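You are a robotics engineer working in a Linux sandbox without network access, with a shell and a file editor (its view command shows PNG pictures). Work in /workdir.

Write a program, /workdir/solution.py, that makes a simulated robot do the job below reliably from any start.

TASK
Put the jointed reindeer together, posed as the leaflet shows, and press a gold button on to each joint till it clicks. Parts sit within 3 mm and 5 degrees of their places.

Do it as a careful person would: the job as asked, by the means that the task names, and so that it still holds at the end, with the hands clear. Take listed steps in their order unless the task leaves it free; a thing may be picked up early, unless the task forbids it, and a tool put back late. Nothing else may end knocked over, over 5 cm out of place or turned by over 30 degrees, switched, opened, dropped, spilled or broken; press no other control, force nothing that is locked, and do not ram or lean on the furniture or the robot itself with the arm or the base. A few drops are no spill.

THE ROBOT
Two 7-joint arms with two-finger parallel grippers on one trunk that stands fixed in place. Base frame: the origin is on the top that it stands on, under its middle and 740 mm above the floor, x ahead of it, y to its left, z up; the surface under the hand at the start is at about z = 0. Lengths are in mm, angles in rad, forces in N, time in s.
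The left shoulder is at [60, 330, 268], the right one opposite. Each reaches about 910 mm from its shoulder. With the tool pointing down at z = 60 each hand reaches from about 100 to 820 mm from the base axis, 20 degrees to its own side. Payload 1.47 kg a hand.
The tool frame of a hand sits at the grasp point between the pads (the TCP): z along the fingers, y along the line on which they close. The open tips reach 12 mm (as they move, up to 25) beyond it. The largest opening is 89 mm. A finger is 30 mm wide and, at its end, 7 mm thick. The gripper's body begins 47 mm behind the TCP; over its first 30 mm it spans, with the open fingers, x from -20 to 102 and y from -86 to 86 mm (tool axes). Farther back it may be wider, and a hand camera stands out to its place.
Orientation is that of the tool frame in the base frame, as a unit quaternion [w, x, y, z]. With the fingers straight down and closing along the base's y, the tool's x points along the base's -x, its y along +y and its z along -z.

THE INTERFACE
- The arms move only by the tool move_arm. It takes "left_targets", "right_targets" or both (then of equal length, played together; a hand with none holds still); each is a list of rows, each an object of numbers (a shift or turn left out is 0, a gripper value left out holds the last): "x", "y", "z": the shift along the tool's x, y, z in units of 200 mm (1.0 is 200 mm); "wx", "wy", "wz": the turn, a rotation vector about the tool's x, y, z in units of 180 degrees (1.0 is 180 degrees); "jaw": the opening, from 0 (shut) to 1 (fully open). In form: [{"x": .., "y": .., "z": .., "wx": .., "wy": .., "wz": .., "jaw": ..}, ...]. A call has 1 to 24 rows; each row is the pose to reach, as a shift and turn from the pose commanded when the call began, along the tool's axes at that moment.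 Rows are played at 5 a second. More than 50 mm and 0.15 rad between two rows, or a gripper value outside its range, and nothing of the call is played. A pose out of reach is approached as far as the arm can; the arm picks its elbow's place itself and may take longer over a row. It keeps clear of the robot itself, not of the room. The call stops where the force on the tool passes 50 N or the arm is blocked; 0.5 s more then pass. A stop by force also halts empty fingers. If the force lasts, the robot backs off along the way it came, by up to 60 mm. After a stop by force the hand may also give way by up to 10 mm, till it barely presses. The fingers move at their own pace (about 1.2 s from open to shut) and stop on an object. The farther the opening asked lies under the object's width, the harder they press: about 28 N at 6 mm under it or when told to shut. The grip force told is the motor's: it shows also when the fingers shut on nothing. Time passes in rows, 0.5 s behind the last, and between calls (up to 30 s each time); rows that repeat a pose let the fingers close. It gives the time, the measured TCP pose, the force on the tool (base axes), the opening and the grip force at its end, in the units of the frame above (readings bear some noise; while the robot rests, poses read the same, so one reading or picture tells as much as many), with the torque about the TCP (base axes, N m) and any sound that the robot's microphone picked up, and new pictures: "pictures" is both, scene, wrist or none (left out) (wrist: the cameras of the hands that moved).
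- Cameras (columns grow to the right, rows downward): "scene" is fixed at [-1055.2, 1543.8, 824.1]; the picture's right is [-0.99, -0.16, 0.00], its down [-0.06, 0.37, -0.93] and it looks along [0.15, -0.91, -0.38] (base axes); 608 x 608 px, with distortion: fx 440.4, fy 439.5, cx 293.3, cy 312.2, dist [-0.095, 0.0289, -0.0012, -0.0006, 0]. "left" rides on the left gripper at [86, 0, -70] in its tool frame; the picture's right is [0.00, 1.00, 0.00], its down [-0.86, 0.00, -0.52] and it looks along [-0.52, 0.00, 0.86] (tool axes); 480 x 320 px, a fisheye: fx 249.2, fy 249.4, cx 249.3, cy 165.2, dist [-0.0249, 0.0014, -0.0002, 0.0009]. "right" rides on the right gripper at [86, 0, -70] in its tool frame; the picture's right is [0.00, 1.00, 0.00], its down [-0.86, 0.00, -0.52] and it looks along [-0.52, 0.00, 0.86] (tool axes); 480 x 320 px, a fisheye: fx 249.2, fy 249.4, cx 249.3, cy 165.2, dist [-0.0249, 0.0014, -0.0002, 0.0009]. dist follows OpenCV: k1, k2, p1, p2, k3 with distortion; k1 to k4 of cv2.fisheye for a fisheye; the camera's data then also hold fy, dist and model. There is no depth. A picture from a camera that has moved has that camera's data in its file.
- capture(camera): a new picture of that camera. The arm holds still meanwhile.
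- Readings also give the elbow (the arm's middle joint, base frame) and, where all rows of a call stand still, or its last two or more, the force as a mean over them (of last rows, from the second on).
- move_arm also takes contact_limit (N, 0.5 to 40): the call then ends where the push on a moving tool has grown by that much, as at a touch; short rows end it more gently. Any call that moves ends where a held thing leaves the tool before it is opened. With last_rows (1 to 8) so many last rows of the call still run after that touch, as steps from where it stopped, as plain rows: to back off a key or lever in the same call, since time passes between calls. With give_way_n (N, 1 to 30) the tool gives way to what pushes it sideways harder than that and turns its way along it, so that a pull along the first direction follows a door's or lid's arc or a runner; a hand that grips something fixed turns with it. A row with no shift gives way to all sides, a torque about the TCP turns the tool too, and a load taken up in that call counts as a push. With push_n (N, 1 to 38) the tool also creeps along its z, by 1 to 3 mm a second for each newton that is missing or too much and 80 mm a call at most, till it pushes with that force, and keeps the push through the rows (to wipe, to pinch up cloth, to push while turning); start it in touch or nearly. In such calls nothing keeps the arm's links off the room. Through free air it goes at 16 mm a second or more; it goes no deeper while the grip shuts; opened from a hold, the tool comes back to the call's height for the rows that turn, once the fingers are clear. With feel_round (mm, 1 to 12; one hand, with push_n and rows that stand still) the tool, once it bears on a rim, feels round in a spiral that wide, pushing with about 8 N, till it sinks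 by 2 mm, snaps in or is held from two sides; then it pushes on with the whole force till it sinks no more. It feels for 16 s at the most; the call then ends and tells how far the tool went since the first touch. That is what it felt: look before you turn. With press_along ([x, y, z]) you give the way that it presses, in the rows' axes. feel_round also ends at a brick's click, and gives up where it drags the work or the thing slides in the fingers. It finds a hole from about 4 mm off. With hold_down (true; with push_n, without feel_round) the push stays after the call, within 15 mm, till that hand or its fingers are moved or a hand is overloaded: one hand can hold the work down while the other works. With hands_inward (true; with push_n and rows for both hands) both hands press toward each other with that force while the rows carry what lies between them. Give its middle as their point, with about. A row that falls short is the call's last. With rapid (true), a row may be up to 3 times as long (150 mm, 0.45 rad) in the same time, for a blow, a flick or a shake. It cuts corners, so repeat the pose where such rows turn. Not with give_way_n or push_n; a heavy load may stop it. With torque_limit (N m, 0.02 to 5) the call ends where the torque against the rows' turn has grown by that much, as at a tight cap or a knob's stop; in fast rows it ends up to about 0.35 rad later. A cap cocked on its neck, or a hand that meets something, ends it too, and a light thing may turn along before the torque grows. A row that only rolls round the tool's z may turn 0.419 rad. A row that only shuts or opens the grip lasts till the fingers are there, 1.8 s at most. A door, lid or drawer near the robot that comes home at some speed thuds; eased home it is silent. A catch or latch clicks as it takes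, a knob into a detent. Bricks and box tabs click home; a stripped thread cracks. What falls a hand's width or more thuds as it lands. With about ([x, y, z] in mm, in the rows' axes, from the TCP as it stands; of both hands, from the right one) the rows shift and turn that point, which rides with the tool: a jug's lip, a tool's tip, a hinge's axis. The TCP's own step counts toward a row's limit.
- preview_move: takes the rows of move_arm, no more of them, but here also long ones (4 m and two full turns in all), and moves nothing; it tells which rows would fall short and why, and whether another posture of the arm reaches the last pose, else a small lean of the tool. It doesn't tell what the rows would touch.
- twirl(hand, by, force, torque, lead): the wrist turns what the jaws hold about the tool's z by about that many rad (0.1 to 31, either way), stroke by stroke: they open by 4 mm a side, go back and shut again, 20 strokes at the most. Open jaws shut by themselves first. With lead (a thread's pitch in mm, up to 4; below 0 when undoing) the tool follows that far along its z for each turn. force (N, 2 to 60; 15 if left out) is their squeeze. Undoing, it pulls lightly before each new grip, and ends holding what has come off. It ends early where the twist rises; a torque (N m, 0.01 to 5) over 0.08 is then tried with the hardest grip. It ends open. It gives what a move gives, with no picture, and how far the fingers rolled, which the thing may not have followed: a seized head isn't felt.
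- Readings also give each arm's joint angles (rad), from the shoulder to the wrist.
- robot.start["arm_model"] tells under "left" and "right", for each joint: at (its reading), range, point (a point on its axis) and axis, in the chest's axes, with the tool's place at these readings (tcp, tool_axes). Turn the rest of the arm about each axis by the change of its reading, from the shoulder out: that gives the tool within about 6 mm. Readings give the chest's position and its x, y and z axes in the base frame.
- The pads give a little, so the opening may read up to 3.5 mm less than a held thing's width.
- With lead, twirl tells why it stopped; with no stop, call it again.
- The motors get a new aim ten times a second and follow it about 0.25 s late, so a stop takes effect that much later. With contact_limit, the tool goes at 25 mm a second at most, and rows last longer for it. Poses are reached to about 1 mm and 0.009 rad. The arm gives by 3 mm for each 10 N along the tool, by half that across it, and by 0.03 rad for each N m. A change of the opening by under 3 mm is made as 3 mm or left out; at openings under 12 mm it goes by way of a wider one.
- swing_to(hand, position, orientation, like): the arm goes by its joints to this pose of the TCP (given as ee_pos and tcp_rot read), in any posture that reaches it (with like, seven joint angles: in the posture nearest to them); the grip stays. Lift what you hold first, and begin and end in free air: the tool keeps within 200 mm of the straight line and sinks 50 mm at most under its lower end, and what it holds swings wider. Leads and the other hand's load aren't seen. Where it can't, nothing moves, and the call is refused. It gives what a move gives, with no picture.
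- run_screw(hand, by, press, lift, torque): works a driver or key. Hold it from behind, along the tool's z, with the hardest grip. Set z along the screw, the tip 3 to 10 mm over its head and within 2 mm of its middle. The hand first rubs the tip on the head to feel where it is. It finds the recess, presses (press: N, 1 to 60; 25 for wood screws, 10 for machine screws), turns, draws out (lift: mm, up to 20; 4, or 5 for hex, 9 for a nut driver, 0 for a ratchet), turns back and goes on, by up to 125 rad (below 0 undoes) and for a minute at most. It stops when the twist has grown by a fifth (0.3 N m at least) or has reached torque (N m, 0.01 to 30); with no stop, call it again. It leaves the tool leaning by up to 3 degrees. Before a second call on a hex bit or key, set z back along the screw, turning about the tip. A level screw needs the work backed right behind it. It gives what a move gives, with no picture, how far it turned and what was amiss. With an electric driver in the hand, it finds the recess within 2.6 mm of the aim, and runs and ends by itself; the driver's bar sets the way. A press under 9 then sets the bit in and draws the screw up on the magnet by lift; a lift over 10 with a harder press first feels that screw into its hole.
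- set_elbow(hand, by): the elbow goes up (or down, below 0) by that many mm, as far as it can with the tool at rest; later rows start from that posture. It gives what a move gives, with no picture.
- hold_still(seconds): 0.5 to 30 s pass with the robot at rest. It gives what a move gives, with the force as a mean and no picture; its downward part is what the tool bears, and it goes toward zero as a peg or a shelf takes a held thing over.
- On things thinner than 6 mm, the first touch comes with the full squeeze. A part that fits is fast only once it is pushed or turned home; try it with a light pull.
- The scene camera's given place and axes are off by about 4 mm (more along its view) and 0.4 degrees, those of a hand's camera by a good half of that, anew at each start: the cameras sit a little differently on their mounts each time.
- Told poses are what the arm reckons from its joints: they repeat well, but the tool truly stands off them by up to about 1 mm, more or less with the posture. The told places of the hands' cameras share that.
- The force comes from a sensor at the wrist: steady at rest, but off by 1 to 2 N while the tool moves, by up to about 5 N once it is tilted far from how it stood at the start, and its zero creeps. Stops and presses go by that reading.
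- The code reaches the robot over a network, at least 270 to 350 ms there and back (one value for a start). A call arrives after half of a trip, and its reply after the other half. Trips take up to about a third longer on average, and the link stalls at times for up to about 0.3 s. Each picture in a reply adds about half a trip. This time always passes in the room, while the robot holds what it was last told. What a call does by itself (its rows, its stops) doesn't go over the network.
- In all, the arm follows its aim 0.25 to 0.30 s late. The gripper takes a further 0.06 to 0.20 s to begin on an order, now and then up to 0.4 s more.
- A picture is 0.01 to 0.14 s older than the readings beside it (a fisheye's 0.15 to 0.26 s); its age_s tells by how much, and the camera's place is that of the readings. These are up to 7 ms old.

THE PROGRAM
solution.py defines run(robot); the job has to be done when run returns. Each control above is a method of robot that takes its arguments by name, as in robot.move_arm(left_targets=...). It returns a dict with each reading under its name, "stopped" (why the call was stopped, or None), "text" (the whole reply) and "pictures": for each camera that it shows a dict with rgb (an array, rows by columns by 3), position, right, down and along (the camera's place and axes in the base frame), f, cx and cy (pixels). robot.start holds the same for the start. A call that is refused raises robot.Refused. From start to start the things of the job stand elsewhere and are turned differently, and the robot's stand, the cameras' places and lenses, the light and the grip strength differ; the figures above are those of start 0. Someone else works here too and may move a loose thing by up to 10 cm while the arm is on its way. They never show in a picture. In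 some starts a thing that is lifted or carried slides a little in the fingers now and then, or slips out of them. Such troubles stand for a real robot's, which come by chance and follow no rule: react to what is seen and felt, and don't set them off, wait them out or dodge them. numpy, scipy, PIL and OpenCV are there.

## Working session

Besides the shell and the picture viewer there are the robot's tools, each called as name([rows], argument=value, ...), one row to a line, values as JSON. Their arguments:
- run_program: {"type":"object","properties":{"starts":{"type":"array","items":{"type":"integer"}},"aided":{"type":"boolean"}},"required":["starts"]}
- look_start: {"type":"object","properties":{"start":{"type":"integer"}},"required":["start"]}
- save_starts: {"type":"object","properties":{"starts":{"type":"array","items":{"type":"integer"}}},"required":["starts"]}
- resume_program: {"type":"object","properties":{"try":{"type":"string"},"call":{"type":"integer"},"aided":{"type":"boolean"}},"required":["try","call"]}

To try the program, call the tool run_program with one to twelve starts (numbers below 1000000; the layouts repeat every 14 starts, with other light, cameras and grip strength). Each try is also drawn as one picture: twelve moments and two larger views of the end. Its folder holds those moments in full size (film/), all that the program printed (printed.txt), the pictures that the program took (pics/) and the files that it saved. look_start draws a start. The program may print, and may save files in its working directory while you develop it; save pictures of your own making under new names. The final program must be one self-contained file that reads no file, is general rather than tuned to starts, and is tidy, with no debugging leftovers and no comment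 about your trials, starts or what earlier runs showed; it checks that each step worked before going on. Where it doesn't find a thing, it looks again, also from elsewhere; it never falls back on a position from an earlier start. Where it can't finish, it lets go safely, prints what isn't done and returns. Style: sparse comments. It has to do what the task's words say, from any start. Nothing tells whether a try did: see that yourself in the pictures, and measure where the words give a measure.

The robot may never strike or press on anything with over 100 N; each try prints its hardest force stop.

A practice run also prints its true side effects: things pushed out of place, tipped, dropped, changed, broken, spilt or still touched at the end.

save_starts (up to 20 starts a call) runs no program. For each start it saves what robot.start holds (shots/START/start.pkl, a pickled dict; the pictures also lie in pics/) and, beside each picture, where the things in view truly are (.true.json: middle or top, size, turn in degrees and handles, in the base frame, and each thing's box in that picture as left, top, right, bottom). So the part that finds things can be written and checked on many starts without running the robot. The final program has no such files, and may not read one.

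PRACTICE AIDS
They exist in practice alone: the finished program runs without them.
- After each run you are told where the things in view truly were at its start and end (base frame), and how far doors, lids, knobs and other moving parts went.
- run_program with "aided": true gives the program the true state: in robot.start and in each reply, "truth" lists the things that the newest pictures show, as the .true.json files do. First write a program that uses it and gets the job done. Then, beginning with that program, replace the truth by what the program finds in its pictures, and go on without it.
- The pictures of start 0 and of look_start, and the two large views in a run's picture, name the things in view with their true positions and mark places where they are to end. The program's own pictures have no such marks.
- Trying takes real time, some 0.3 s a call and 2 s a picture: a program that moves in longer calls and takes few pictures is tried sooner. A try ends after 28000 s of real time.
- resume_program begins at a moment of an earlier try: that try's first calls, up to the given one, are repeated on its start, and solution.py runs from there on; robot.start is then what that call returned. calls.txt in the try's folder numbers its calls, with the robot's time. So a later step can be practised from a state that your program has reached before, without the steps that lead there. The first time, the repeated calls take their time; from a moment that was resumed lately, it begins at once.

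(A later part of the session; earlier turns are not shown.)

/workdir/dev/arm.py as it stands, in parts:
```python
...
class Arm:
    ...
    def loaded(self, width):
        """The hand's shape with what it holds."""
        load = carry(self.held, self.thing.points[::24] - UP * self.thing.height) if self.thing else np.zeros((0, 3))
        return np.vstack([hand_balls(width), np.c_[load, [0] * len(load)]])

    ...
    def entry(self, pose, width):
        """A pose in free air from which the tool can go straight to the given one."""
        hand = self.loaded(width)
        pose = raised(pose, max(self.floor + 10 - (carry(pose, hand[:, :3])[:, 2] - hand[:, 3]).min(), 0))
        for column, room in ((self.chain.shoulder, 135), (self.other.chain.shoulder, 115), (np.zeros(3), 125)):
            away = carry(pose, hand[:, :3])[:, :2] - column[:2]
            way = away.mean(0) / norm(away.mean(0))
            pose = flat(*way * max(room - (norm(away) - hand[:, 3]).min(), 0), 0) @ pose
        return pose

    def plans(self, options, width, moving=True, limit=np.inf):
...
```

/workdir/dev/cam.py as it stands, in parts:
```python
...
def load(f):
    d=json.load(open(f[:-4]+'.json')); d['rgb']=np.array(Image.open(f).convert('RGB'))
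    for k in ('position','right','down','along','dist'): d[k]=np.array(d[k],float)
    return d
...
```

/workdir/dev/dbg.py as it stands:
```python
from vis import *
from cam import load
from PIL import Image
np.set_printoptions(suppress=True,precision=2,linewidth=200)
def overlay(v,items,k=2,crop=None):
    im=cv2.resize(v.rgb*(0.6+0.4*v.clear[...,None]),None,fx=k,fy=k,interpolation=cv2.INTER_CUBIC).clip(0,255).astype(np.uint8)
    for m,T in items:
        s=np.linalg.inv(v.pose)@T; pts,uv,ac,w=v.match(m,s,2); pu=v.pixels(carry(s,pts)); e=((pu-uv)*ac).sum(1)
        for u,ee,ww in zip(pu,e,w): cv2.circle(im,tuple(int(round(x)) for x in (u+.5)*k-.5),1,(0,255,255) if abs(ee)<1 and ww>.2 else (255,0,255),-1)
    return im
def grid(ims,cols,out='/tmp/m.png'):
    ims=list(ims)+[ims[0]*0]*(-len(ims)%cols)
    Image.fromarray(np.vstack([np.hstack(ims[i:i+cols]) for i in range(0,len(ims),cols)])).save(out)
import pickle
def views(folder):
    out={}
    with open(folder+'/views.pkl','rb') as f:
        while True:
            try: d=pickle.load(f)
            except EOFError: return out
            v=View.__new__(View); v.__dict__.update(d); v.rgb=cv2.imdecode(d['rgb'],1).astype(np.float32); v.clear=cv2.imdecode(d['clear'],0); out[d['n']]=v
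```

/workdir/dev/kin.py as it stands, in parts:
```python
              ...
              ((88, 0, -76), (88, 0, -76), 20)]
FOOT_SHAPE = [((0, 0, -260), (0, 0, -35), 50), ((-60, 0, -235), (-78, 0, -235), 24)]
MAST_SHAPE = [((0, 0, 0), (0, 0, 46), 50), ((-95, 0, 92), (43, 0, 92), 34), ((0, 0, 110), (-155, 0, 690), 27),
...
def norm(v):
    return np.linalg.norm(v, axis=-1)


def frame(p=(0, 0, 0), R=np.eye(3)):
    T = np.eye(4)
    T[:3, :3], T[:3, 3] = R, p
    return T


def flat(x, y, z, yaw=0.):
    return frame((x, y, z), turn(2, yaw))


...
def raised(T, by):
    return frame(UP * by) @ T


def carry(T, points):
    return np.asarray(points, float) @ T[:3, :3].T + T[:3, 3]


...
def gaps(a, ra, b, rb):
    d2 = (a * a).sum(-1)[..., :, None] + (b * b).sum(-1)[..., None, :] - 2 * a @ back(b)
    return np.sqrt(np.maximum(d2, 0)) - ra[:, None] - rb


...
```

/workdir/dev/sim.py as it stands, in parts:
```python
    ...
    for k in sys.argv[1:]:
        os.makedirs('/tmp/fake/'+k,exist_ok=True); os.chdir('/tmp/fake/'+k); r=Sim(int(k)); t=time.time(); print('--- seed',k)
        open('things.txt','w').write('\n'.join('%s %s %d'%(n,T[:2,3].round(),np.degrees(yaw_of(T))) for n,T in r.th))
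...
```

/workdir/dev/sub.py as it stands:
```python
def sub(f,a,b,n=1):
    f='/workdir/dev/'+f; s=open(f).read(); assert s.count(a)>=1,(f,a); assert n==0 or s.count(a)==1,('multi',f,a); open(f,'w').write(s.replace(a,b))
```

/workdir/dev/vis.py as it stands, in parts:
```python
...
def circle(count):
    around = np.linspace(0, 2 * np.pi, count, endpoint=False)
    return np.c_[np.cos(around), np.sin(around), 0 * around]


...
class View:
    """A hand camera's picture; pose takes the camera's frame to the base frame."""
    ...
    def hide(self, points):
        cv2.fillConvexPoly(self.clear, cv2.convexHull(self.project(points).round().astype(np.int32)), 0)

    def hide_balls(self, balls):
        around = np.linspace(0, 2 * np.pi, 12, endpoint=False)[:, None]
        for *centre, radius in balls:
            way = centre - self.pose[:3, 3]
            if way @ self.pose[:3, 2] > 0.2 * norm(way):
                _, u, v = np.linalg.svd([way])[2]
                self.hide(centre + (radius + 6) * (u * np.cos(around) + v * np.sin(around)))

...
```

View /workdir/runs/012_start4/film.png

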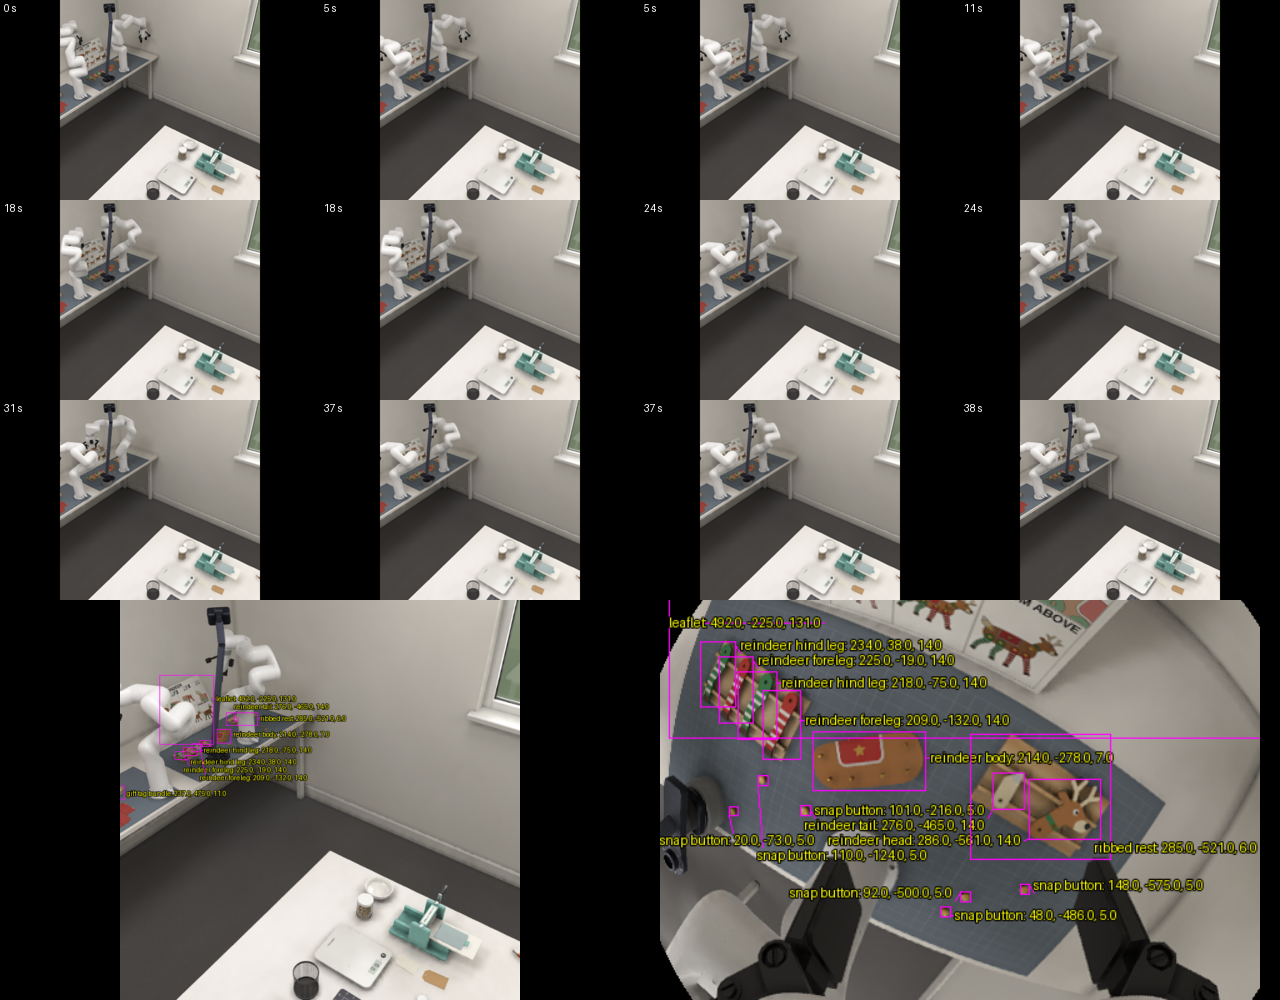

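```bash
cd /workdir/dev; cat > /tmp/t3.py <<'E'
import sys; sys.path.insert(0,'/workdir/dev')
from dbg import *
for run in ('013_start10','013_start3'):
    V=views('/workdir/runs/'+run)
    side={}
    for l in open('/workdir/runs/'+run+'/calls.txt'):
        if 'capture' in l: side[int(l.split()[0].strip(':.'))]='L' if 'left' in l else 'R'
    out=[]
    for n,v in V.items():
        pixels = cv2.blur(v.rgb, (5, 5))[(v.clear > 0) & (v.rgb[..., 2] > 0.3 * v.rgb.mean())][::7]
        order = np.argsort(pixels[:, 2] / (pixels[:, 0] + 1))
        mat=np.median(pixels[order[int(0.82 * len(order)):]], 0)
        out.append('%s%d:%d %.2f %.2f'%(side.get(n,'?'),n,mat[1],*-np.diff(np.log(mat+8))))
    print(run,' | '.join(sorted(out,key=lambda s:s[0])))
E
python3 /tmp/t3.py; head -5 /workdir/runs/013_start10/calls.txt; grep -B4 TROUBLE /tmp/fake/5/log.txt | head -12 | cut -c1-200
```

```text
1 1.0 s move_arm
2 2.3 s move_arm
3 3.8 s swing_to
4 5.8 s swing_to
5 8.1 s swing_to
  79  450 left swing [ 10. 230.  63.] [ 0.89  0.4   1.34  2.69  2.73 -0.84 -2.59] dq 0.0 clr 30 
  79  451 left move [ 35.3 245.1  51.7] err [0. 0. 0.] f [0 0 0] w 27.0 clr 13 
  79  452 look
  79  452 ## pick button [-0.12 -0.07 -0.  ] yaw 0.0 tilt [0. 0.] 1.0 [-1.74 -3.02 21.41] yaw -120.0 tilt [-23.4   0. ]
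  79  452 ## TROUBLE the button is not where it was
--
  85  470 left swing [ 10. 230.  63.] [ 0.89  0.4   1.34  2.69  2.73 -0.84 -2.59] dq 0.0 clr 30 
  85  471 left move [ 35.4 245.   51.7] err [0. 0. 0.] f [0 0 0] w 27.0 clr 13 
  86  472 look
  86  472 ## pick button [-0.31 -0.01 -0.  ] yaw 0.0 tilt [ 0. -0.] 1.0 [-1.74 -3.02 21.41] yaw -120.0 tilt [-23.4   0. ]
  86  472 ## TROUBLE the button is not where it was
--Traceback (most recent call last):
  File "/tmp/t3.py", line 4, in <module>
    V=views('/workdir/runs/'+run)
  File "/workdir/dev/dbg.py", line 17, in views
    with open(folder+'/views.pkl','rb') as f:
         ~~~~^^^^^^^^^^^^^^^^^^^^^^^^^^
FileNotFoundError: [Errno 2] No such file or directory: '/workdir/runs/013_start10/views.pkl'
```

```bash
cd /workdir/dev; ls /workdir/runs/013_start10 /workdir/runs/013_start10/pics | head -20; cat > /tmp/t3.py <<'E'
import sys,glob; sys.path.insert(0,'/workdir/dev')
from dbg import *
for run in ('013_start10','013_start3'):
  for side in ('left','right'):
    out=[]
    for f in sorted(glob.glob('/workdir/runs/'+run+'/pics/*'+side+'.png'))[:45]:
        rgb=np.array(Image.open(f).convert('RGB'),np.float32)[:230,40:-40]
        pixels = cv2.blur(rgb, (5, 5))[(rgb[..., 2] > 0.3 * rgb.mean())][::7]
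        order = np.argsort(pixels[:, 2] / (pixels[:, 0] + 1))
        mat=np.median(pixels[order[int(0.82 * len(order)):]], 0)
        out.append('%d %.2f %.2f'%(mat[1],*-np.diff(np.log(mat+8))))
    print(run,side,' | '.join(out))
V=views('/tmp/fake/5'); grid([overlay(V[452],[])],1)
E
python3 /tmp/t3.py
```

```text
/workdir/runs/013_start10:
calls.txt
film
film.png
log.txt
pics
printed.txt
solution.py
truth.txt

/workdir/runs/013_start10/pics:
000_left.json
000_left.png
000_right.json
000_right.png
000_scene.json
000_scene.png
008_left.json
008_left.png
017_right.json
013_start10 left 101 -0.02 -0.02 | 85 -0.03 -0.02 | 85 -0.02 -0.02 | 86 -0.02 -0.02 | 83 -0.03 -0.02 | 81 -0.02 -0.02 | 97 -0.02 -0.02 | 95 -0.02 -0.02 | 80 -0.03 -0.02 | 81 -0.03 -0.02 | 76 -0.03 -0.02 | 72 -0.02 -0.02 | 69 -0.02 -0.02 | 75 -0.03 -0.02 | 77 -0.03 -0.02 | 69 -0.03 -0.02 | 71 -0.03 -0.02 | 82 -0.02 -0.02 | 65 -0.02 -0.02 | 72 -0.02 -0.02 | 73 -0.02 -0.02 | 81 -0.02 -0.02 | 77 -0.03 -0.02 | 74 -0.02 -0.02 | 109 -0.02 -0.02 | 95 -0.02 -0.01 | 100 -0.02 -0.01 | 79 -0.02 -0.01 | 81 -0.02 -0.01 | 69 -0.02 -0.01 | 87 -0.02 -0.02 | 82 -0.02 -0.02 | 75 -0.03 -0.02 | 79 -0.03 -0.02 | 76 -0.03 -0.02 | 70 -0.03 -0.02 | 73 -0.02 -0.01 | 87 -0.03 -0.02 | 79 -0.03 -0.02 | 85 -0.03 -0.02 | 80 -0.03 -0.02 | 78 -0.03 -0.01 | 76 -0.03 -0.02 | 90 -0.03 -0.02 | 89 -0.03 -0.02
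013_start10 right 94 0.01 -0.02 | 103 0.01 -0.02 | 89 0.01 -0.02 | 98 0.01 -0.02 | 92 0.01 -0.02 | 97 0.01 -0.02 | 91 0.01 -0.02 | 123 0.01 -0.02 | 104 0.01 -0.02 | 99 0.01 -0.02 | 93 0.01 -0.01 | 87 0.01 -0.01 | 96 0.01 -0.02 | 98 0.01 -0.02 | 99 0.00 -0.02 | 101 0.00 -0.02 | 92 0.00 -0.02 | 95 0.00 -0.02 | 109 0.01 -0.02 | 101 0.01 -0.02 | 96 0.00 -0.02
013_start3 left 82 -0.08 -0.04 | 84 -0.09 -0.05 | 89 -0.09 -0.05
013_start3 right 81 -0.09 -0.02 | 90 -0.09 -0.02 | 83 -0.09 -0.02 | 83 -0.09 -0.02 | 71 -0.09 -0.01 | 78 -0.09 -0.01 | 84 -0.09 -0.01 | 71 -0.09 -0.02 | 79 -0.09 -0.02 | 85 -0.09 -0.03 | 85 -0.09 -0.02 | 88 -0.09 -0.02 | 77 -0.09 -0.02 | 77 -0.09 -0.01 | 83 -0.09 -0.02 | 77 -0.09 -0.02 | 71 -0.09 -0.02 | 92 -0.09 -0.01 | 77 -0.09 -0.01 | 83 -0.09 -0.02Traceback (most recent call last):
  File "/tmp/t3.py", line 13, in <module>
    V=views('/tmp/fake/5'); grid([overlay(V[452],[])],1)
  File "/workdir/dev/dbg.py", line 21, in views
    v=View.__new__(View); v.__dict__.update(d); v.rgb=cv2.imdecode(d['rgb'],1).astype(np.float32); v.clear=cv2.imdecode(d['clear'],0); out[d['n']]=v
                          ~~~~~~~~~~~~~~~~~^^^
ValueError: dictionary update sequence element #0 has length 3; 2 is required
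```

View /tmp/m.png

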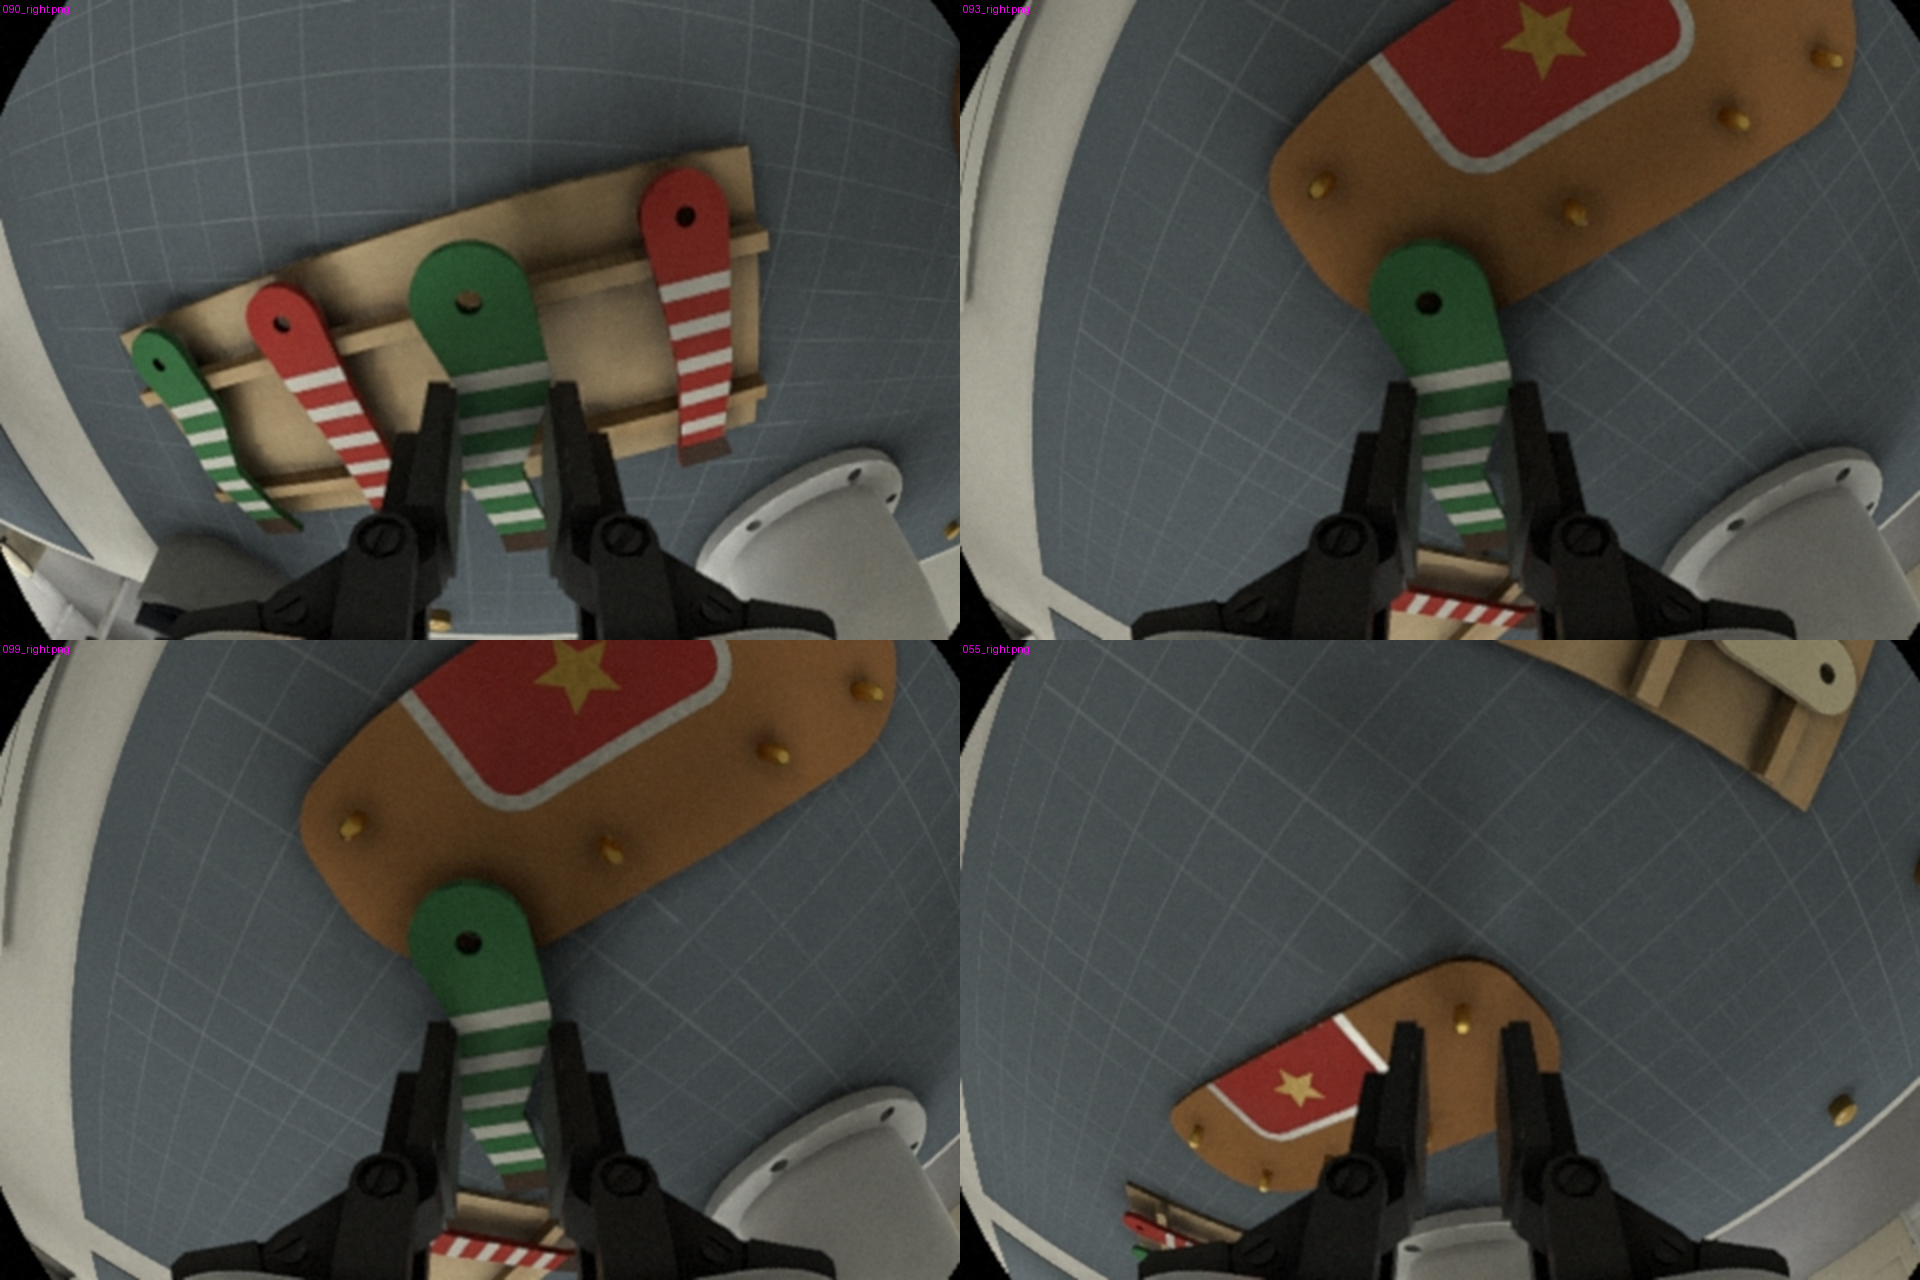

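```bash
cd /workdir/dev; python3 - <<'E'
from dbg import *
last=None
with open('/tmp/fake/5/views.pkl','rb') as f:
    while True:
        try: d=pickle.load(f)
        except EOFError: break
        if isinstance(d,dict) and d['n']==452: last=d
d=last; v=View.__new__(View); v.__dict__.update(d); v.rgb=cv2.imdecode(d['rgb'],1).astype(np.float32); v.clear=cv2.imdecode(d['clear'],0)
grid([overlay(v,[],1)],1)
E
python3 - <<'E'
import sys; sys.path.insert(0,'/workdir/dev')
from sub import sub
sub('vis.py',"self.hide(centre + (radius + 6) * (u * np.cos(around) + v * np.sin(around)))","outline = centre + (radius + 6) * (u * np.cos(around) + v * np.sin(around))\n                self.hide(np.maximum(outline, (-np.inf, -np.inf, 10)))")
sub('arm.py','''        pose = raised(pose, max(self.floor + 10 - (carry(pose, hand[:, :3])[:, 2] - hand[:, 3]).min(), 0))
        for column, room in ((self.chain.shoulder, 135), (self.other.chain.shoulder, 115), (np.zeros(3), 125)):
            away = carry(pose, hand[:, :3])[:, :2] - column[:2]
            way = away.mean(0) / norm(away.mean(0))
            pose = flat(*way * max(room - (norm(away) - hand[:, 3]).min(), 0), 0) @ pose
        return pose
''','''        centres = carry(pose, hand[:, :3])
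        shifts = (np.arange(0, 160, 10)[:, None, None] * circle(16)).reshape(-1, 3)
        columns = np.array([self.chain.shoulder[:2], self.other.chain.shoulder[:2], (0, 0)])
        lack = -gaps((centres + shifts[:, None])[..., :2], hand[:, 3], columns, np.array([135, 115, 125])).min((1, 2))
        shift = shifts[(norm(shifts) + 4 * np.maximum(lack, 0)).argmin()]
        return raised(frame(shift) @ pose, max(self.floor + 10 - (centres[:, 2] - hand[:, 3]).min(), 0))
''')
sub('arm.py','''        hand = self.loaded(width)
        centres''','''        hand = np.vstack([self.loaded(width), WRIST])
        centres''')
sub('kin.py','FOOT_SHAPE = [','WRIST = (0, 0, -260, 20)\nFOOT_SHAPE = [')
sub('sim.py',"os.makedirs('/tmp/fake/'+k,exist_ok=True);","os.system('rm -rf /tmp/fake/'+k); os.makedirs('/tmp/fake/'+k,exist_ok=True);")
E
bash two.sh "4 9 11" "5 6 12"
```

```text
      1 --- seed 4
      1 The reindeer is finished.
      1     calls 437 snaps 12 cpu 75
      1 --- seed 9
      1 The reindeer is finished.
      1     calls 454 snaps 12 cpu 84
      1 --- seed 11
      1 The reindeer is finished.
      1     calls 427 snaps 12 cpu 79
      1 --- seed 5
      1 The reindeer is finished.
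      1     calls 501 snaps 12 cpu 87
      1 --- seed 6
      1 The reindeer is finished.
      1     calls 522 snaps 12 cpu 81
      1 --- seed 12
      1 The reindeer is finished.
      1     calls 511 snaps 12 cpu 99
```

View /tmp/m.png

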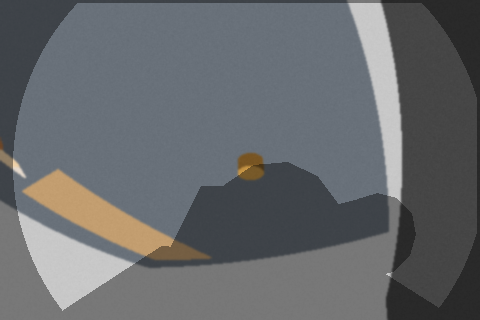

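run_program(starts=[3,4,6,10], aided=true)

```text
start 3: the program ran to its end; ended at 895 s after 528 calls; force stops 0; side effects: none; picture: runs/016_start3/film.png
truly, at the start (base frame, mm): reindeer body middle [192.0, -386.0, 7.0], turned -108.0 degrees; reindeer hind leg middle [140.0, -57.0, 14.0], turned -73.0 degrees; reindeer hind leg middle [173.0, -166.0, 14.0], turned -73.0 degrees; reindeer foreleg middle [156.0, -113.0, 14.0], turned -73.0 degrees; reindeer foreleg middle [190.0, -222.0, 14.0], turned -73.0 degrees; reindeer tail middle [209.0, -583.0, 14.0], turned -69.0 degrees; reindeer head middle [258.0, -668.0, 14.0], turned -69.0 degrees; snap button middle [96.0, -607.0, 5.0], turned -118.0 degrees; snap button middle [-3.0, -226.0, 5.0], turned -112.0 degrees; snap button middle [105.0, -661.0, 5.0], turned -124.0 degrees; snap button middle [-7.0, -132.0, 5.0], turned -104.0 degrees; snap button middle [9.0, -523.0, 5.0], turned -127.0 degrees; snap button middle [8.0, -88.0, 5.0], turned -98.0 degrees; ribbed rest middle [240.0, -631.0, 6.0], turned 21.0 degrees; leaflet middle [513.0, -429.0, 131.0], turned -93.0 degrees; ribbed rest middle [164.0, -139.0, 6.0], turned 17.0 degrees
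truly, at the end (base frame, mm): reindeer body middle [272.0, -402.0, 7.0], turned -108.0 degrees; reindeer hind leg middle [223.0, -364.0, 6.0], turned -107.0 degrees; reindeer hind leg middle [244.0, -318.0, 6.0], turned -129.0 degrees; reindeer foreleg middle [197.0, -457.0, 6.0], turned -85.0 degrees; reindeer foreleg middle [208.0, -407.0, 6.0], turned -107.0 degrees; reindeer tail middle [324.0, -336.0, 6.0], turned -59.0 degrees; reindeer head middle [294.0, -508.0, 6.0], turned -120.0 degrees; snap button middle [274.0, -343.0, 13.0], turned -88.0 degrees; snap button middle [237.0, -453.0, 13.0], turned -118.0 degrees; snap button middle [310.0, -346.0, 13.0], turned 178.0 degrees; snap button middle [260.0, -375.0, 13.0], turned -33.0 degrees; snap button middle [271.0, -466.0, 13.0], turned -67.0 degrees; snap button middle [246.0, -419.0, 13.0], turned -34.0 degrees; gift tag bundle middle [237.0, 375.0, 11.0], turned -86.0 degrees; leaflet middle [513.0, -429.0, 131.0], turned -93.0 degrees; red mailer right lid wing middle [253.0, 494.0, 1.0], turned to 0.0 degrees (shut 90.0, open 0.0)
truly, parts that move: red mailer right lid wing turns from 90 (shut) to 0 (open) degrees: 0 at the start, 0 to 0 on the way, 0 at the end; red mailer right back ear turns from 90 (shut) to 0 (open) degrees: 0 at the start, 0 to 0 on the way, 0 at the end; red mailer right inner wall turns from 90 (shut) to 0 (open) degrees: 0 at the start, 0 to 0 on the way, 0 at the end; red mailer right wall top turns from 90 (shut) to 0 (open) degrees: 0 at the start, 0 to 0 on the way, 0 at the end; red mailer right outer wall turns from 90 (shut) to 0 (open) degrees: -0 at the start, -0 to -0 on the way, -0 at the end; red mailer tuck flap turns from 90 (shut) to 0 (open) degrees: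 -0 at the start, -0 to -0 on the way, -0 at the end
Trying again: the button is not where it was
The reindeer is finished.

start 4: the program ran to its end; ended at 774 s after 480 calls; force stops 0; side effects: none; picture: runs/016_start4/film.png
truly, at the start (base frame, mm): reindeer body middle [214.0, -278.0, 7.0], turned -57.0 degrees; reindeer hind leg middle [234.0, 38.0, 14.0], turned -98.0 degrees; reindeer hind leg middle [218.0, -75.0, 14.0], turned -98.0 degrees; reindeer foreleg middle [225.0, -19.0, 14.0], turned -98.0 degrees; reindeer foreleg middle [209.0, -132.0, 14.0], turned -98.0 degrees; reindeer tail middle [276.0, -465.0, 14.0], turned -93.0 degrees; reindeer head middle [286.0, -561.0, 14.0], turned -93.0 degrees; snap button middle [92.0, -500.0, 5.0], turned -82.0 degrees; snap button middle [148.0, -575.0, 5.0], turned -60.0 degrees; snap button middle [48.0, -486.0, 5.0], turned -62.0 degrees; leaflet middle [492.0, -225.0, 131.0], turned -88.0 degrees; ribbed rest middle [285.0, -521.0, 6.0], turned -3.0 degrees; ribbed rest middle [221.0, -47.0, 6.0], turned -8.0 degrees
truly, at the end (base frame, mm): reindeer body middle [273.0, -271.0, 7.0], turned -85.0 degrees; reindeer hind leg middle [214.0, -205.0, 6.0], turned -106.0 degrees; reindeer hind leg middle [212.0, -254.0, 6.0], turned -84.0 degrees; reindeer foreleg middle [215.0, -301.0, 6.0], turned -84.0 degrees; reindeer foreleg middle [225.0, -351.0, 6.0], turned -61.0 degrees; reindeer tail middle [296.0, -190.0, 6.0], turned -37.0 degrees; reindeer head middle [334.0, -360.0, 5.0], turned -96.0 degrees; snap button middle [251.0, -251.0, 13.0], turned 68.0 degrees; snap button middle [252.0, -216.0, 13.0], turned 176.0 degrees; snap button middle [286.0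, -205.0, 13.0], turned 0.0 degrees; snap button middle [296.0, -331.0, 13.0], turned 126.0 degrees; snap button middle [255.0, -297.0, 13.0], turned 88.0 degrees; snap button middle [260.0, -332.0, 13.0], turned 106.0 degrees; leaflet middle [492.0, -225.0, 131.0], turned -88.0 degrees; gift tag bundle middle [237.0, 475.0, 11.0], turned -86.0 degrees; ribbed rest middle [285.0, -521.0, 6.0], turned -3.0 degrees
truly, parts that move: red mailer right inner wall turns from 90 (shut) to 0 (open) degrees: 0 at the start, 0 to 0 on the way, 0 at the end; red mailer right back ear turns from 90 (shut) to 0 (open) degrees: 0 at the start, 0 to 0 on the way, 0 at the end; red mailer right wall top turns from 90 (shut) to 0 (open) degrees: 0 at the start, 0 to 0 on the way, 0 at the end; red mailer right lid wing turns from 90 (shut) to 0 (open) degrees: 0 at the start, 0 to 0 on the way, 0 at the end
The reindeer is finished.

start 6: the program ran to its end; ended at 842 s after 498 calls; force stops 0; side effects: none; picture: runs/016_start6/film.png
truly, at the start (base frame, mm): reindeer body middle [208.0, 11.0, 7.0], turned -98.0 degrees; reindeer hind leg middle [192.0, 385.0, 14.0], turned -85.0 degrees; reindeer hind leg middle [201.0, 272.0, 14.0], turned -85.0 degrees; reindeer foreleg middle [196.0, 328.0, 14.0], turned -85.0 degrees; reindeer foreleg middle [205.0, 214.0, 14.0], turned -85.0 degrees; reindeer tail middle [253.0, -197.0, 14.0], turned -115.0 degrees; reindeer head middle [227.0, -290.0, 14.0], turned -115.0 degrees; snap button middle [20.0, -75.0, 5.0], turned -105.0 degrees; snap button middle [71.0, 189.0, 5.0], turned -54.0 degrees; snap button middle [95.0, -182.0, 5.0], turned -53.0 degrees; snap button middle [25.0, 257.0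, 5.0], turned -110.0 degrees; snap button middle [90.0, -257.0, 5.0], turned -89.0 degrees; snap button middle [25.0, 215.0, 5.0], turned -80.0 degrees; leaflet middle [511.0, -23.0, 131.0], turned -94.0 degrees; ribbed rest middle [198.0, 300.0, 6.0], turned 5.0 degrees; ribbed rest middle [241.0, -253.0, 6.0], turned -25.0 degrees
truly, at the end (base frame, mm): reindeer body middle [209.0, 10.0, 7.0], turned -98.0 degrees; reindeer hind leg middle [153.0, 40.0, 5.0], turned -97.0 degrees; reindeer hind leg middle [166.0, 89.0, 5.0], turned -120.0 degrees; reindeer foreleg middle [145.0, -58.0, 5.0], turned -74.0 degrees; reindeer foreleg middle [147.0, -6.0, 5.0], turned -98.0 degrees; reindeer tail middle [249.0, 85.0, 6.0], turned -49.0 degrees; reindeer head middle [250.0, -89.0, 6.0], turned -108.0 degrees; snap button middle [20.0, -75.0, 5.0], turned -105.0 degrees; snap button middle [219.0, -53.0, 13.0], turned 125.0 degrees; snap button middle [236.0, 72.0, 13.0], turned 97.0 degrees; snap button middle [25.0, 257.0, 5.0], turned -110.0 degrees; snap button middle [90.0, -257.0, 5.0], turned -89.0 degrees; snap button middle [25.0, 215.0, 5.0], turned -80.0 degrees; ribbed rest middle [241.0, -253.0, 6.0], turned -25.0 degrees; ribbed rest middle [198.0, 300.0, 6.0], turned 5.0 degrees; leaflet middle [511.0, -23.0, 131.0], turned -94.0 degrees
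Trying again: the arm fell short
Trying again: the arm fell short
Trying again: the arm fell short
Trying again: the arm fell short
Trying again: the arm fell short
Trying again: the arm fell short
Trying again: the arm fell short
Trying again: the fingers missed
Not done: button on the hind leg, button on the hind leg, button on the foreleg, button on the foreleg

start 10: the program ran to its end; ended at 1095 s after 663 calls; force stops 0; side effects: none; picture: runs/016_start10/film.png
truly, at the start (base frame, mm): reindeer body middle [192.0, -23.0, 7.0], turned -91.0 degrees; reindeer hind leg middle [305.0, 335.0, 14.0], turned -109.0 degrees; reindeer hind leg middle [267.0, 228.0, 14.0], turned -109.0 degrees; reindeer foreleg middle [285.0, 281.0, 14.0], turned -109.0 degrees; reindeer foreleg middle [247.0, 174.0, 14.0], turned -109.0 degrees; reindeer tail middle [204.0, -204.0, 14.0], turned -85.0 degrees; reindeer head middle [228.0, -298.0, 14.0], turned -85.0 degrees; snap button middle [32.0, -131.0, 5.0], turned -70.0 degrees; snap button middle [164.0, 278.0, 5.0], turned -112.0 degrees; snap button middle [47.0, -176.0, 5.0], turned -73.0 degrees; snap button middle [140.0, 242.0, 5.0], turned -115.0 degrees; snap button middle [75.0, -222.0, 5.0], turned -99.0 degrees; snap button middle [27.0, 210.0, 5.0], turned -115.0 degrees; leaflet middle [506.0, -10.0, 131.0], turned -90.0 degrees; ribbed rest middle [221.0, -258.0, 6.0], turned 5.0 degrees; ribbed rest middle [276.0, 255.0, 6.0], turned -19.0 degrees
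truly, at the end (base frame, mm): reindeer body middle [193.0, -20.0, 7.0], turned -91.0 degrees; reindeer hind leg middle [141.0, 53.0, 6.0], turned -112.0 degrees; reindeer hind leg middle [134.0, 3.0, 6.0], turned -90.0 degrees; reindeer foreleg middle [137.0, -95.0, 6.0], turned -67.0 degrees; reindeer foreleg middle [133.0, -44.0, 6.0], turned -89.0 degrees; reindeer tail middle [224.0, 59.0, 6.0], turned -41.0 degrees; reindeer head middle [245.0, -114.0, 6.0], turned -101.0 degrees; snap button middle [211.0, -81.0, 13.0], turned 79.0 degrees; snap button middle [173.0, -44.0, 13.0], turned -51.0 degrees; snap button middle [212.0, 45.0, 13.0], turned 77.0 degrees; snap button middle [175.0, -79.0, 13.0], turned 155.0 degrees; snap button middle [177.0, 37.0, 13.0], turned -158.0 degrees; snap button middle [174.0, 2.0, 13.0], turned -115.0 degrees; ribbed rest middle [276.0, 255.0, 6.0], turned -19.0 degrees; ribbed rest middle [221.0, -258.0, 6.0], turned 5.0 degrees; leaflet middle [506.0, -10.0, 131.0], turned -90.0 degrees
Trying again: the button is not where it was
Trying again: the fingers missed
Trying again: the fingers missed
Trying again: the button is not where it was
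The reindeer is finished.
```

```bash
cd /workdir/runs; grep -v "   seen" 016_start6/log.txt | grep -B9 -A3 -m2 TROUBLE | cut -c1-420; echo ....; grep -v "   seen" 016_start6/log.txt | tail -22 | cut -c1-420
```

```text
  71  363 look
  71  363 ## found button 0.82 [  89.98 -257.33    8.3 ] yaw 0.0 tilt [-0. -0.]
  72  364 right move [ 155.3 -169.1   93.7] err [ 0.4 -0.3 -0.1] f [ 0.  -0.1  0.1] w 69.5 clr 79 time: 605.5
  72  365 right move [ 155.3 -169.1   93.7] err [ 0.4 -0.4 -0.1] f [ 0.1 -0.2  0.1] w 26.9 clr 78 time: 607.4
  72  365 plans [(65.0, 23), (65.1, 28), (65.2, 23), (65.2, 23)]
  73  366 right swing [ 170. -209.   71.] [ 0.89 -0.01 -0.02  2.65 -0.02  1.29 -2.77] dq 0.03 clr 83 time: 609.4
  73  367 right swing [ 133. -208.   52.] [ 0.38  0.32  0.52  2.52 -0.05  1.4  -2.76] dq 0.02 clr 51 time: 611.0
  73  368 right swing [ 124. -180.   60.] [-0.29  0.67  1.32  2.54 -0.44  1.46 -2.59] dq 0.02 clr 60 time: 612.9
  73  369 right move [  97.1 -245.    50.1] err [ 4.8 12.3  1.5] f [0.3 0.2 0.3] w 26.9 clr 26 time: 614.4 / right hand out of reach, approached as far as the arm can: row 3 (row 3: the arm would meet the robot's body; short by 13.0 mm and 0.0 rad)
  73  369 ## TROUBLE the arm fell short
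  73  370 right move [ 101.9 -232.7   71.6] err [ 0.2 -0.2  0. ] f [0.4 0.3 0.2] w 26.9 clr 15 time: 615.8
  73  371 right move [ 144.3 -190.3   71.6] err [ 0.3 -0.2  0.5] f [0.1 0.1 0.2] w 26.9 clr 53 time: 617.1
  73  371 plans [(1.8, 36), (1.9, 36), (2.3, 36), (2.5, 36)]
--
  77  378 right swing [ 145. -157.   94.] [-0.78  0.78  1.85  2.67 -0.57  1.41 -2.51] dq 0.05 clr 38 time: 631.8
  77  379 right move [ 135.3 -160.5   93.7] err [ 0.6 -0.  -0.1] f [0.3 0.2 0.1] w 69.5 clr 34 time: 633.0
  77  380 look
  77  380 ## found button 0.81 [  90.08 -257.25    8.3 ] yaw -0.0 tilt [-0. -0.]
  78  381 right move [ 144.5 -156.7   93.7] err [-0.1  0.2 -0.3] f [-0.1  0.3 -0.2] w 69.5 clr 38 time: 635.9
  78  382 right move [ 144.5 -156.7   93.7] err [ 0.3  0.3 -0.3] f [-0.1  0.1  0.1] w 27.2 clr 38 time: 637.8
  78  382 plans [(61.0, 23), (61.5, 23), (61.8, 23), (61.9, 28)]
  78  383 right swing [ 124. -180.   60.] [-0.3   0.73  1.34  2.53 -0.47  1.48 -2.55] dq 0.02 clr 60 time: 639.3
  78  384 right move [  97.2 -244.9   50.1] err [ 4.8 11.9  1.4] f [0.4 0.4 0.2] w 27.2 clr 27 time: 640.8 / right hand out of reach, approached as far as the arm can: row 3 (row 3: the arm would meet the robot's body; short by 13.0 mm and 0.0 rad)
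  78  384 ## TROUBLE the arm fell short
  78  385 right move [ 102.  -233.    71.5] err [0.1 0.4 0.6] f [0.3 0.4 0. ] w 27.2 clr 15 time: 642.3
  78  386 right move [ 144.4 -190.6   71.5] err [-0.   0.2  0.3] f [0.4 0.1 0.3] w 27.2 clr 53 time: 643.7
  78  386 plans [(1.8, 42), (2.1, 42), (2.6, 42), (2.9, 42)]
....
 109  473 right swing [ 146. -157.   94.] [-0.05 -0.56  1.17  2.69  0.45  1.32  2.75] dq 0.01 clr 40 time: 815.3
 109  474 right move [ 136.4 -160.7   93.7] err [ 0.1  0.3 -0.1] f [0.5 0.3 0.1] w 69.5 clr 34 time: 816.5
 109  475 look
 109  475 ## found button 0.86 [  90.72 -257.43    8.3 ] yaw 0.0 tilt [-0. -0.]
 110  476 right move [ 145.6 -156.9   93.7] err [-0.2  0.5 -0.1] f [0.  0.  0.3] w 69.5 clr 40 time: 818.9
 110  477 right move [ 145.6 -156.9   93.7] err [-0.2  0.4 -0.2] f [ 0.1 -0.1  0.1] w 26.9 clr 40 time: 820.8
 110  477 plans [(62.2, 28), (62.8, 23), (63.5, 28), (63.8, 28)]
 110  478 right swing [ 121. -179.   60.] [-0.53 -0.61  1.84  2.54  0.39  1.43  2.64] dq 0.04 clr 24 time: 822.6
 110  479 right move [  94.4 -243.7   50.1] err [3.  7.3 0.9] f [0.2 0.5 0.1] w 26.9 clr 21 time: 824.2 / right hand out of reach, approached as far as the arm can: row 3 (row 3: the arm would meet the robot's body; short by 9.0 mm and 0.0 rad)
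 110  480 look
 110  480 ## pick button [-0.23 -0.59  0.  ] yaw -0.0 tilt [-0. -0.] 0.96 [ 3.68 13.75 19.77] yaw -105.0 tilt [44.9  0. ]
 110  481 right move [  94.2 -244.3   40.1] err [3.5 8.5 0.9] f [0.4 0.4 0.7] w 26.9 clr 24 time: 825.7
 110  482 right move [  94.2 -244.3   28.1] err [3.1 8.1 1. ] f [0.3 0.5 0.6] w 26.9 clr 22 time: 827.5
 110  483 right move [  94.2 -244.3   27. ] err [3.4 8.1 1.2] f [0.5 0.4 0.2] w 26.9 clr 22 time: 828.5
 110  484 right move [  94.2 -244.3   27. ] err [3.5 8.2 1.2] f [0.5 0.5 0.4] w 0.0 clr 23 time: 830.4
 110  485 right move [  94.2 -244.3   27. ] err [3.5 8.2 1.2] f [0.5 0.4 0.4] w 21.9 clr 22 time: 831.8
 110  485 ## TROUBLE the fingers missed
 110  486 right move [  94.2 -244.3   47. ] err [3.6 8.3 1.4] f [0.4 0.3 0.2] w 21.9 clr 21 time: 833.7
 110  487 right move [ 121.  -179.6   59.9] err [3.5 8.  1.2] f [0.5 0.4 0.3] w 21.9 clr 49 time: 835.2
 110  488 right swing [ 238. -189.  154.] [-0.34 -0.67  1.22  2.53  0.18  1.42  1.66] dq 0.01 clr 81 time: 837.4
 110  489 right swing [ 288. -239.  267.] [-0.05 -0.83  0.53  2.53  0.05  1.44  0.6 ] dq 0.02 clr 102 time: 839.6
 110  490 right swing [ 295. -320.  321.] [ 0.24 -0.99 -0.16  2.54 -0.07  1.45 -0.46] dq 0.01 clr 76 time: 841.9
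```

```bash
cd /workdir/runs; grep -v "   seen" 016_start10/log.txt | grep -B11 TROUBLE | cut -c1-260; echo; grep -v "   seen" 016_start3/log.txt | grep -B8 TROUBLE | cut -c1-260
```

```text
  81  392 left move [ 49.7 171.4  93.7] err [-0.2 -0.  -0.1] f [0.1 0.3 0.7] w 69.6 clr 53 time: 668.3
  81  393 left move [ 49.7 171.4  93.7] err [-0.3  0.3 -0.2] f [0.1 0.6 0.5] w 26.8 clr 53 time: 670.0
  81  393 plans [(17.4, 10), (17.6, 21), (17.9, 21), (18.1, 10)]
  82  394 left swing [131. 103. 122.] [ 1.57 -0.67 -0.74  2.88  0.05  0.96 -2.81] dq 0.01 clr 52 time: 672.7
  82  395 left swing [146. -29. 153.] [ 1.79 -0.5  -0.72  2.84  1.01  0.46 -2.69] dq 0.01 clr 55 time: 674.8
  82  396 left swing [185.   3.  97.] [ 2.   -0.34 -0.7   2.79  1.97 -0.04 -2.58] dq 0.12 clr 58 time: 676.8
  82  397 left swing [ 83. 153.  62.] [ 2.22 -0.17 -0.68  2.75  2.93 -0.54 -2.46] dq 0.01 clr 33 time: 679.0
  82  398 left move [ 26.7 209.9  49.5] err [ 0.8  0.7 -0.4] f [0.  0.1 0.8] w 26.8 clr 12 time: 680.7
  82  399 look
  82  399 ## pick button [-2.39  5.39  0.  ] yaw 0.0 tilt [ 0. -0.] 0.47 [ 0.    0.   19.16] yaw -60.0 tilt [0. 0.]
  83  399 ## pick free [ 26.8  210.39  15.76] yaw -0.0 tilt [0.2 1.3] 0.64
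  83  399 ## TROUBLE the button is not where it was
--
  89  421 left swing [221.  26.  93.] [ 1.9  -0.39 -0.8   2.82  2.02  0.02 -2.79] dq 0.12 clr 62 time: 717.9
  89  422 left swing [128. 168.  62.] [ 2.21 -0.24 -0.88  2.77  2.78 -0.56 -2.8 ] dq 0.16 clr 56 time: 719.7
  89  423 left move [ 26.8 209.8  49.5] err [ 0.5  1.  -0.3] f [0.2 0.4 0.8] w 26.4 clr 10 time: 721.5
  89  424 look
  89  424 ## pick button [-1.22  5.76  0.  ] yaw 0.0 tilt [0. 0.] 0.57 [ 0.    0.   19.16] yaw -75.0 tilt [0. 0.]
  89  424 ## pick free [ 26.62 210.07  15.95] yaw -0.0 tilt [0.6 0.6] 0.69
  89  425 left move [ 26.4 209.9  47.1] err [-0.  0. -0.] f [0.2 0.6 0.9] w 26.4 clr 13 time: 723.1
  89  426 left move [ 26.4 209.9  35.1] err [-0.4 -0.3 -0. ] f [0.3 0.5 1. ] w 26.4 clr 12 time: 724.7
  89  427 left move [ 26.4 209.9  35.1] err [-0.4 -0.4  0.1] f [0.3 0.4 1. ] w 26.4 clr 12 time: 725.8
  89  428 left move [ 26.4 209.9  35.1] err [-0.4 -0.4  0.1] f [0.5 0.6 0.9] w 0.0 clr 12 time: 727.6
  89  429 left move [ 26.4 209.9  35.1] err [-0.4 -0.4  0.1] f [0.4 0.4 1. ] w 22.0 clr 12 time: 729.0
  89  429 ## TROUBLE the fingers missed
--
  96  451 left swing [176. -29. 109.] [ 1.98 -0.23 -0.57  2.7   2.02 -0.06 -2.58] dq 0.12 clr 47 time: 767.6
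  96  452 left swing [ 83. 153.  62.] [ 2.22 -0.17 -0.68  2.75  2.93 -0.54 -2.46] dq 0.02 clr 32 time: 769.8
  96  453 left move [ 26.7 209.8  49.5] err [ 0.5 -0.   0.5] f [0.2 0.1 0.7] w 27.2 clr 13 time: 771.4
  96  454 look
  96  454 ## pick button [-2.46  5.27  0.  ] yaw 0.0 tilt [ 0. -0.] 0.51 [ 0.    0.   19.16] yaw -60.0 tilt [0. 0.]
  96  454 ## pick free [ 26.66 210.16  15.75] yaw -0.0 tilt [1.  0.5] 0.67
  96  455 left move [ 26.3 210.   46.9] err [-0.   0.1  0.4] f [0.1 0.5 0.8] w 27.2 clr 14 time: 773.0
  96  456 left move [ 26.3 210.   34.9] err [-0.1 -0.3 -0.1] f [0.  0.4 1.1] w 27.2 clr 16 time: 774.8
  96  457 left move [ 26.3 210.   35. ] err [-0.1 -0.4 -0.1] f [-0.1  0.5  0.9] w 27.2 clr 16 time: 775.9
  96  458 left move [ 26.3 210.   35. ] err [-0.1 -0.4 -0.1] f [-0.1  0.4  0.9] w 0.0 clr 16 time: 777.8
  96  459 left move [ 26.3 210.   35. ] err [-0.1 -0.4 -0.2] f [-0.1  0.4  0.8] w 22.0 clr 16 time: 779.2
  96  459 ## TROUBLE the fingers missed
--
 101  492 left move [ 52.3 170.6  93.7] err [ 0.2  0.3 -0.3] f [-0.2  0.4  1. ] w 27.2 clr 53 time: 829.8
 101  492 plans [(17.3, 10), (17.9, 21), (18.0, 10), (18.2, 21)]
 101  493 left swing [179.  71. 100.] [ 1.76 -0.43 -0.76  2.76 -0.18  0.83 -2.71] dq 0.02 clr 78 time: 831.6
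 101  494 left swing [146. -32. 128.] [ 1.87 -0.37 -0.74  2.76  0.6   0.49 -2.65] dq 0.01 clr 51 time: 833.5
 101  495 left swing [180. -52. 123.] [ 1.99 -0.3  -0.72  2.75  1.38  0.15 -2.58] dq 0.06 clr 69 time: 835.4
 101  496 left swing [182.  29.  79.] [ 2.1  -0.24 -0.7   2.75  2.15 -0.2  -2.52] dq 0.14 clr 53 time: 837.2
 101  497 left swing [ 83. 154.  62.] [ 2.22 -0.17 -0.68  2.75  2.93 -0.54 -2.46] dq 0.03 clr 34 time: 839.2
 101  498 left move [ 26.7 210.2  49.5] err [0.5 0.4 0.3] f [0.  0.1 1. ] w 27.2 clr 12 time: 840.9
 101  499 look
 101  499 ## pick button [-2.22  5.17  0.  ] yaw 0.0 tilt [ 0. -0.] 0.49 [ 0.    0.   19.16] yaw -60.0 tilt [0. 0.]
 101  499 ## pick free [ 26.6  210.6   15.53] yaw -0.0 tilt [1.5 1.2] 0.57
 101  499 ## TROUBLE the button is not where it was

  82  354 right move [ -66.  -161.3   93.7] err [ 0.   0.3 -0.1] f [-1.  -0.1  0.9] w 26.8 clr 85 time: 587.9
  82  354 plans [(9.0, 10), (9.1, 10), (9.1, 21), (9.7, 20)]
  82  355 right swing [ -79. -157.   58.] [ 1.66  0.35  1.06  2.53  2.43 -0.84  0.41] dq 0.02 clr 44 time: 589.7
  82  356 right swing [-118. -133.   62.] [ 1.08  0.5   1.49  2.52  2.36 -0.74  1.09] dq 0.01 clr 43 time: 591.5
  82  357 right move [  -7.5 -132.7   49.5] err [ 0.1  0.  -0.1] f [-0.8 -0.2  0.7] w 26.8 clr 36 time: 593.3
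  82  358 look
  82  358 ## pick button [ 2.24 -0.18 -0.  ] yaw -0.0 tilt [ 0. -0.] 0.06 [ 0.    0.   19.16] yaw -60.0 tilt [0. 0.]
  82  358 ## pick free [  -7.51 -132.69    8.53] yaw -0.0 tilt [-0.1 -0.2] 0.44
  82  358 ## TROUBLE the button is not where it was
```

```bash
cd /workdir/dev; cat > show.py <<'E'
import sys
from dbg import *
# show.py scale cols run:call ...
ims=[];C={}
for a in sys.argv[3:]:
    r,n=a.split(':'); r=r if r[0]=='/' else '/workdir/runs/'+r
    if r not in C: C={r:views(r)}
    for k in n.split(','):
        im=overlay(C[r][int(k)],[],float(sys.argv[1])); cv2.putText(im,r[-11:]+':'+k,(4,14),0,.5,(255,0,255)); ims.append(im)
grid(ims,int(sys.argv[2]))
E
python3 show.py 1.5 2 016_start10:399,424 016_start3:358 016_start6:480
```

```text
(no output)
```

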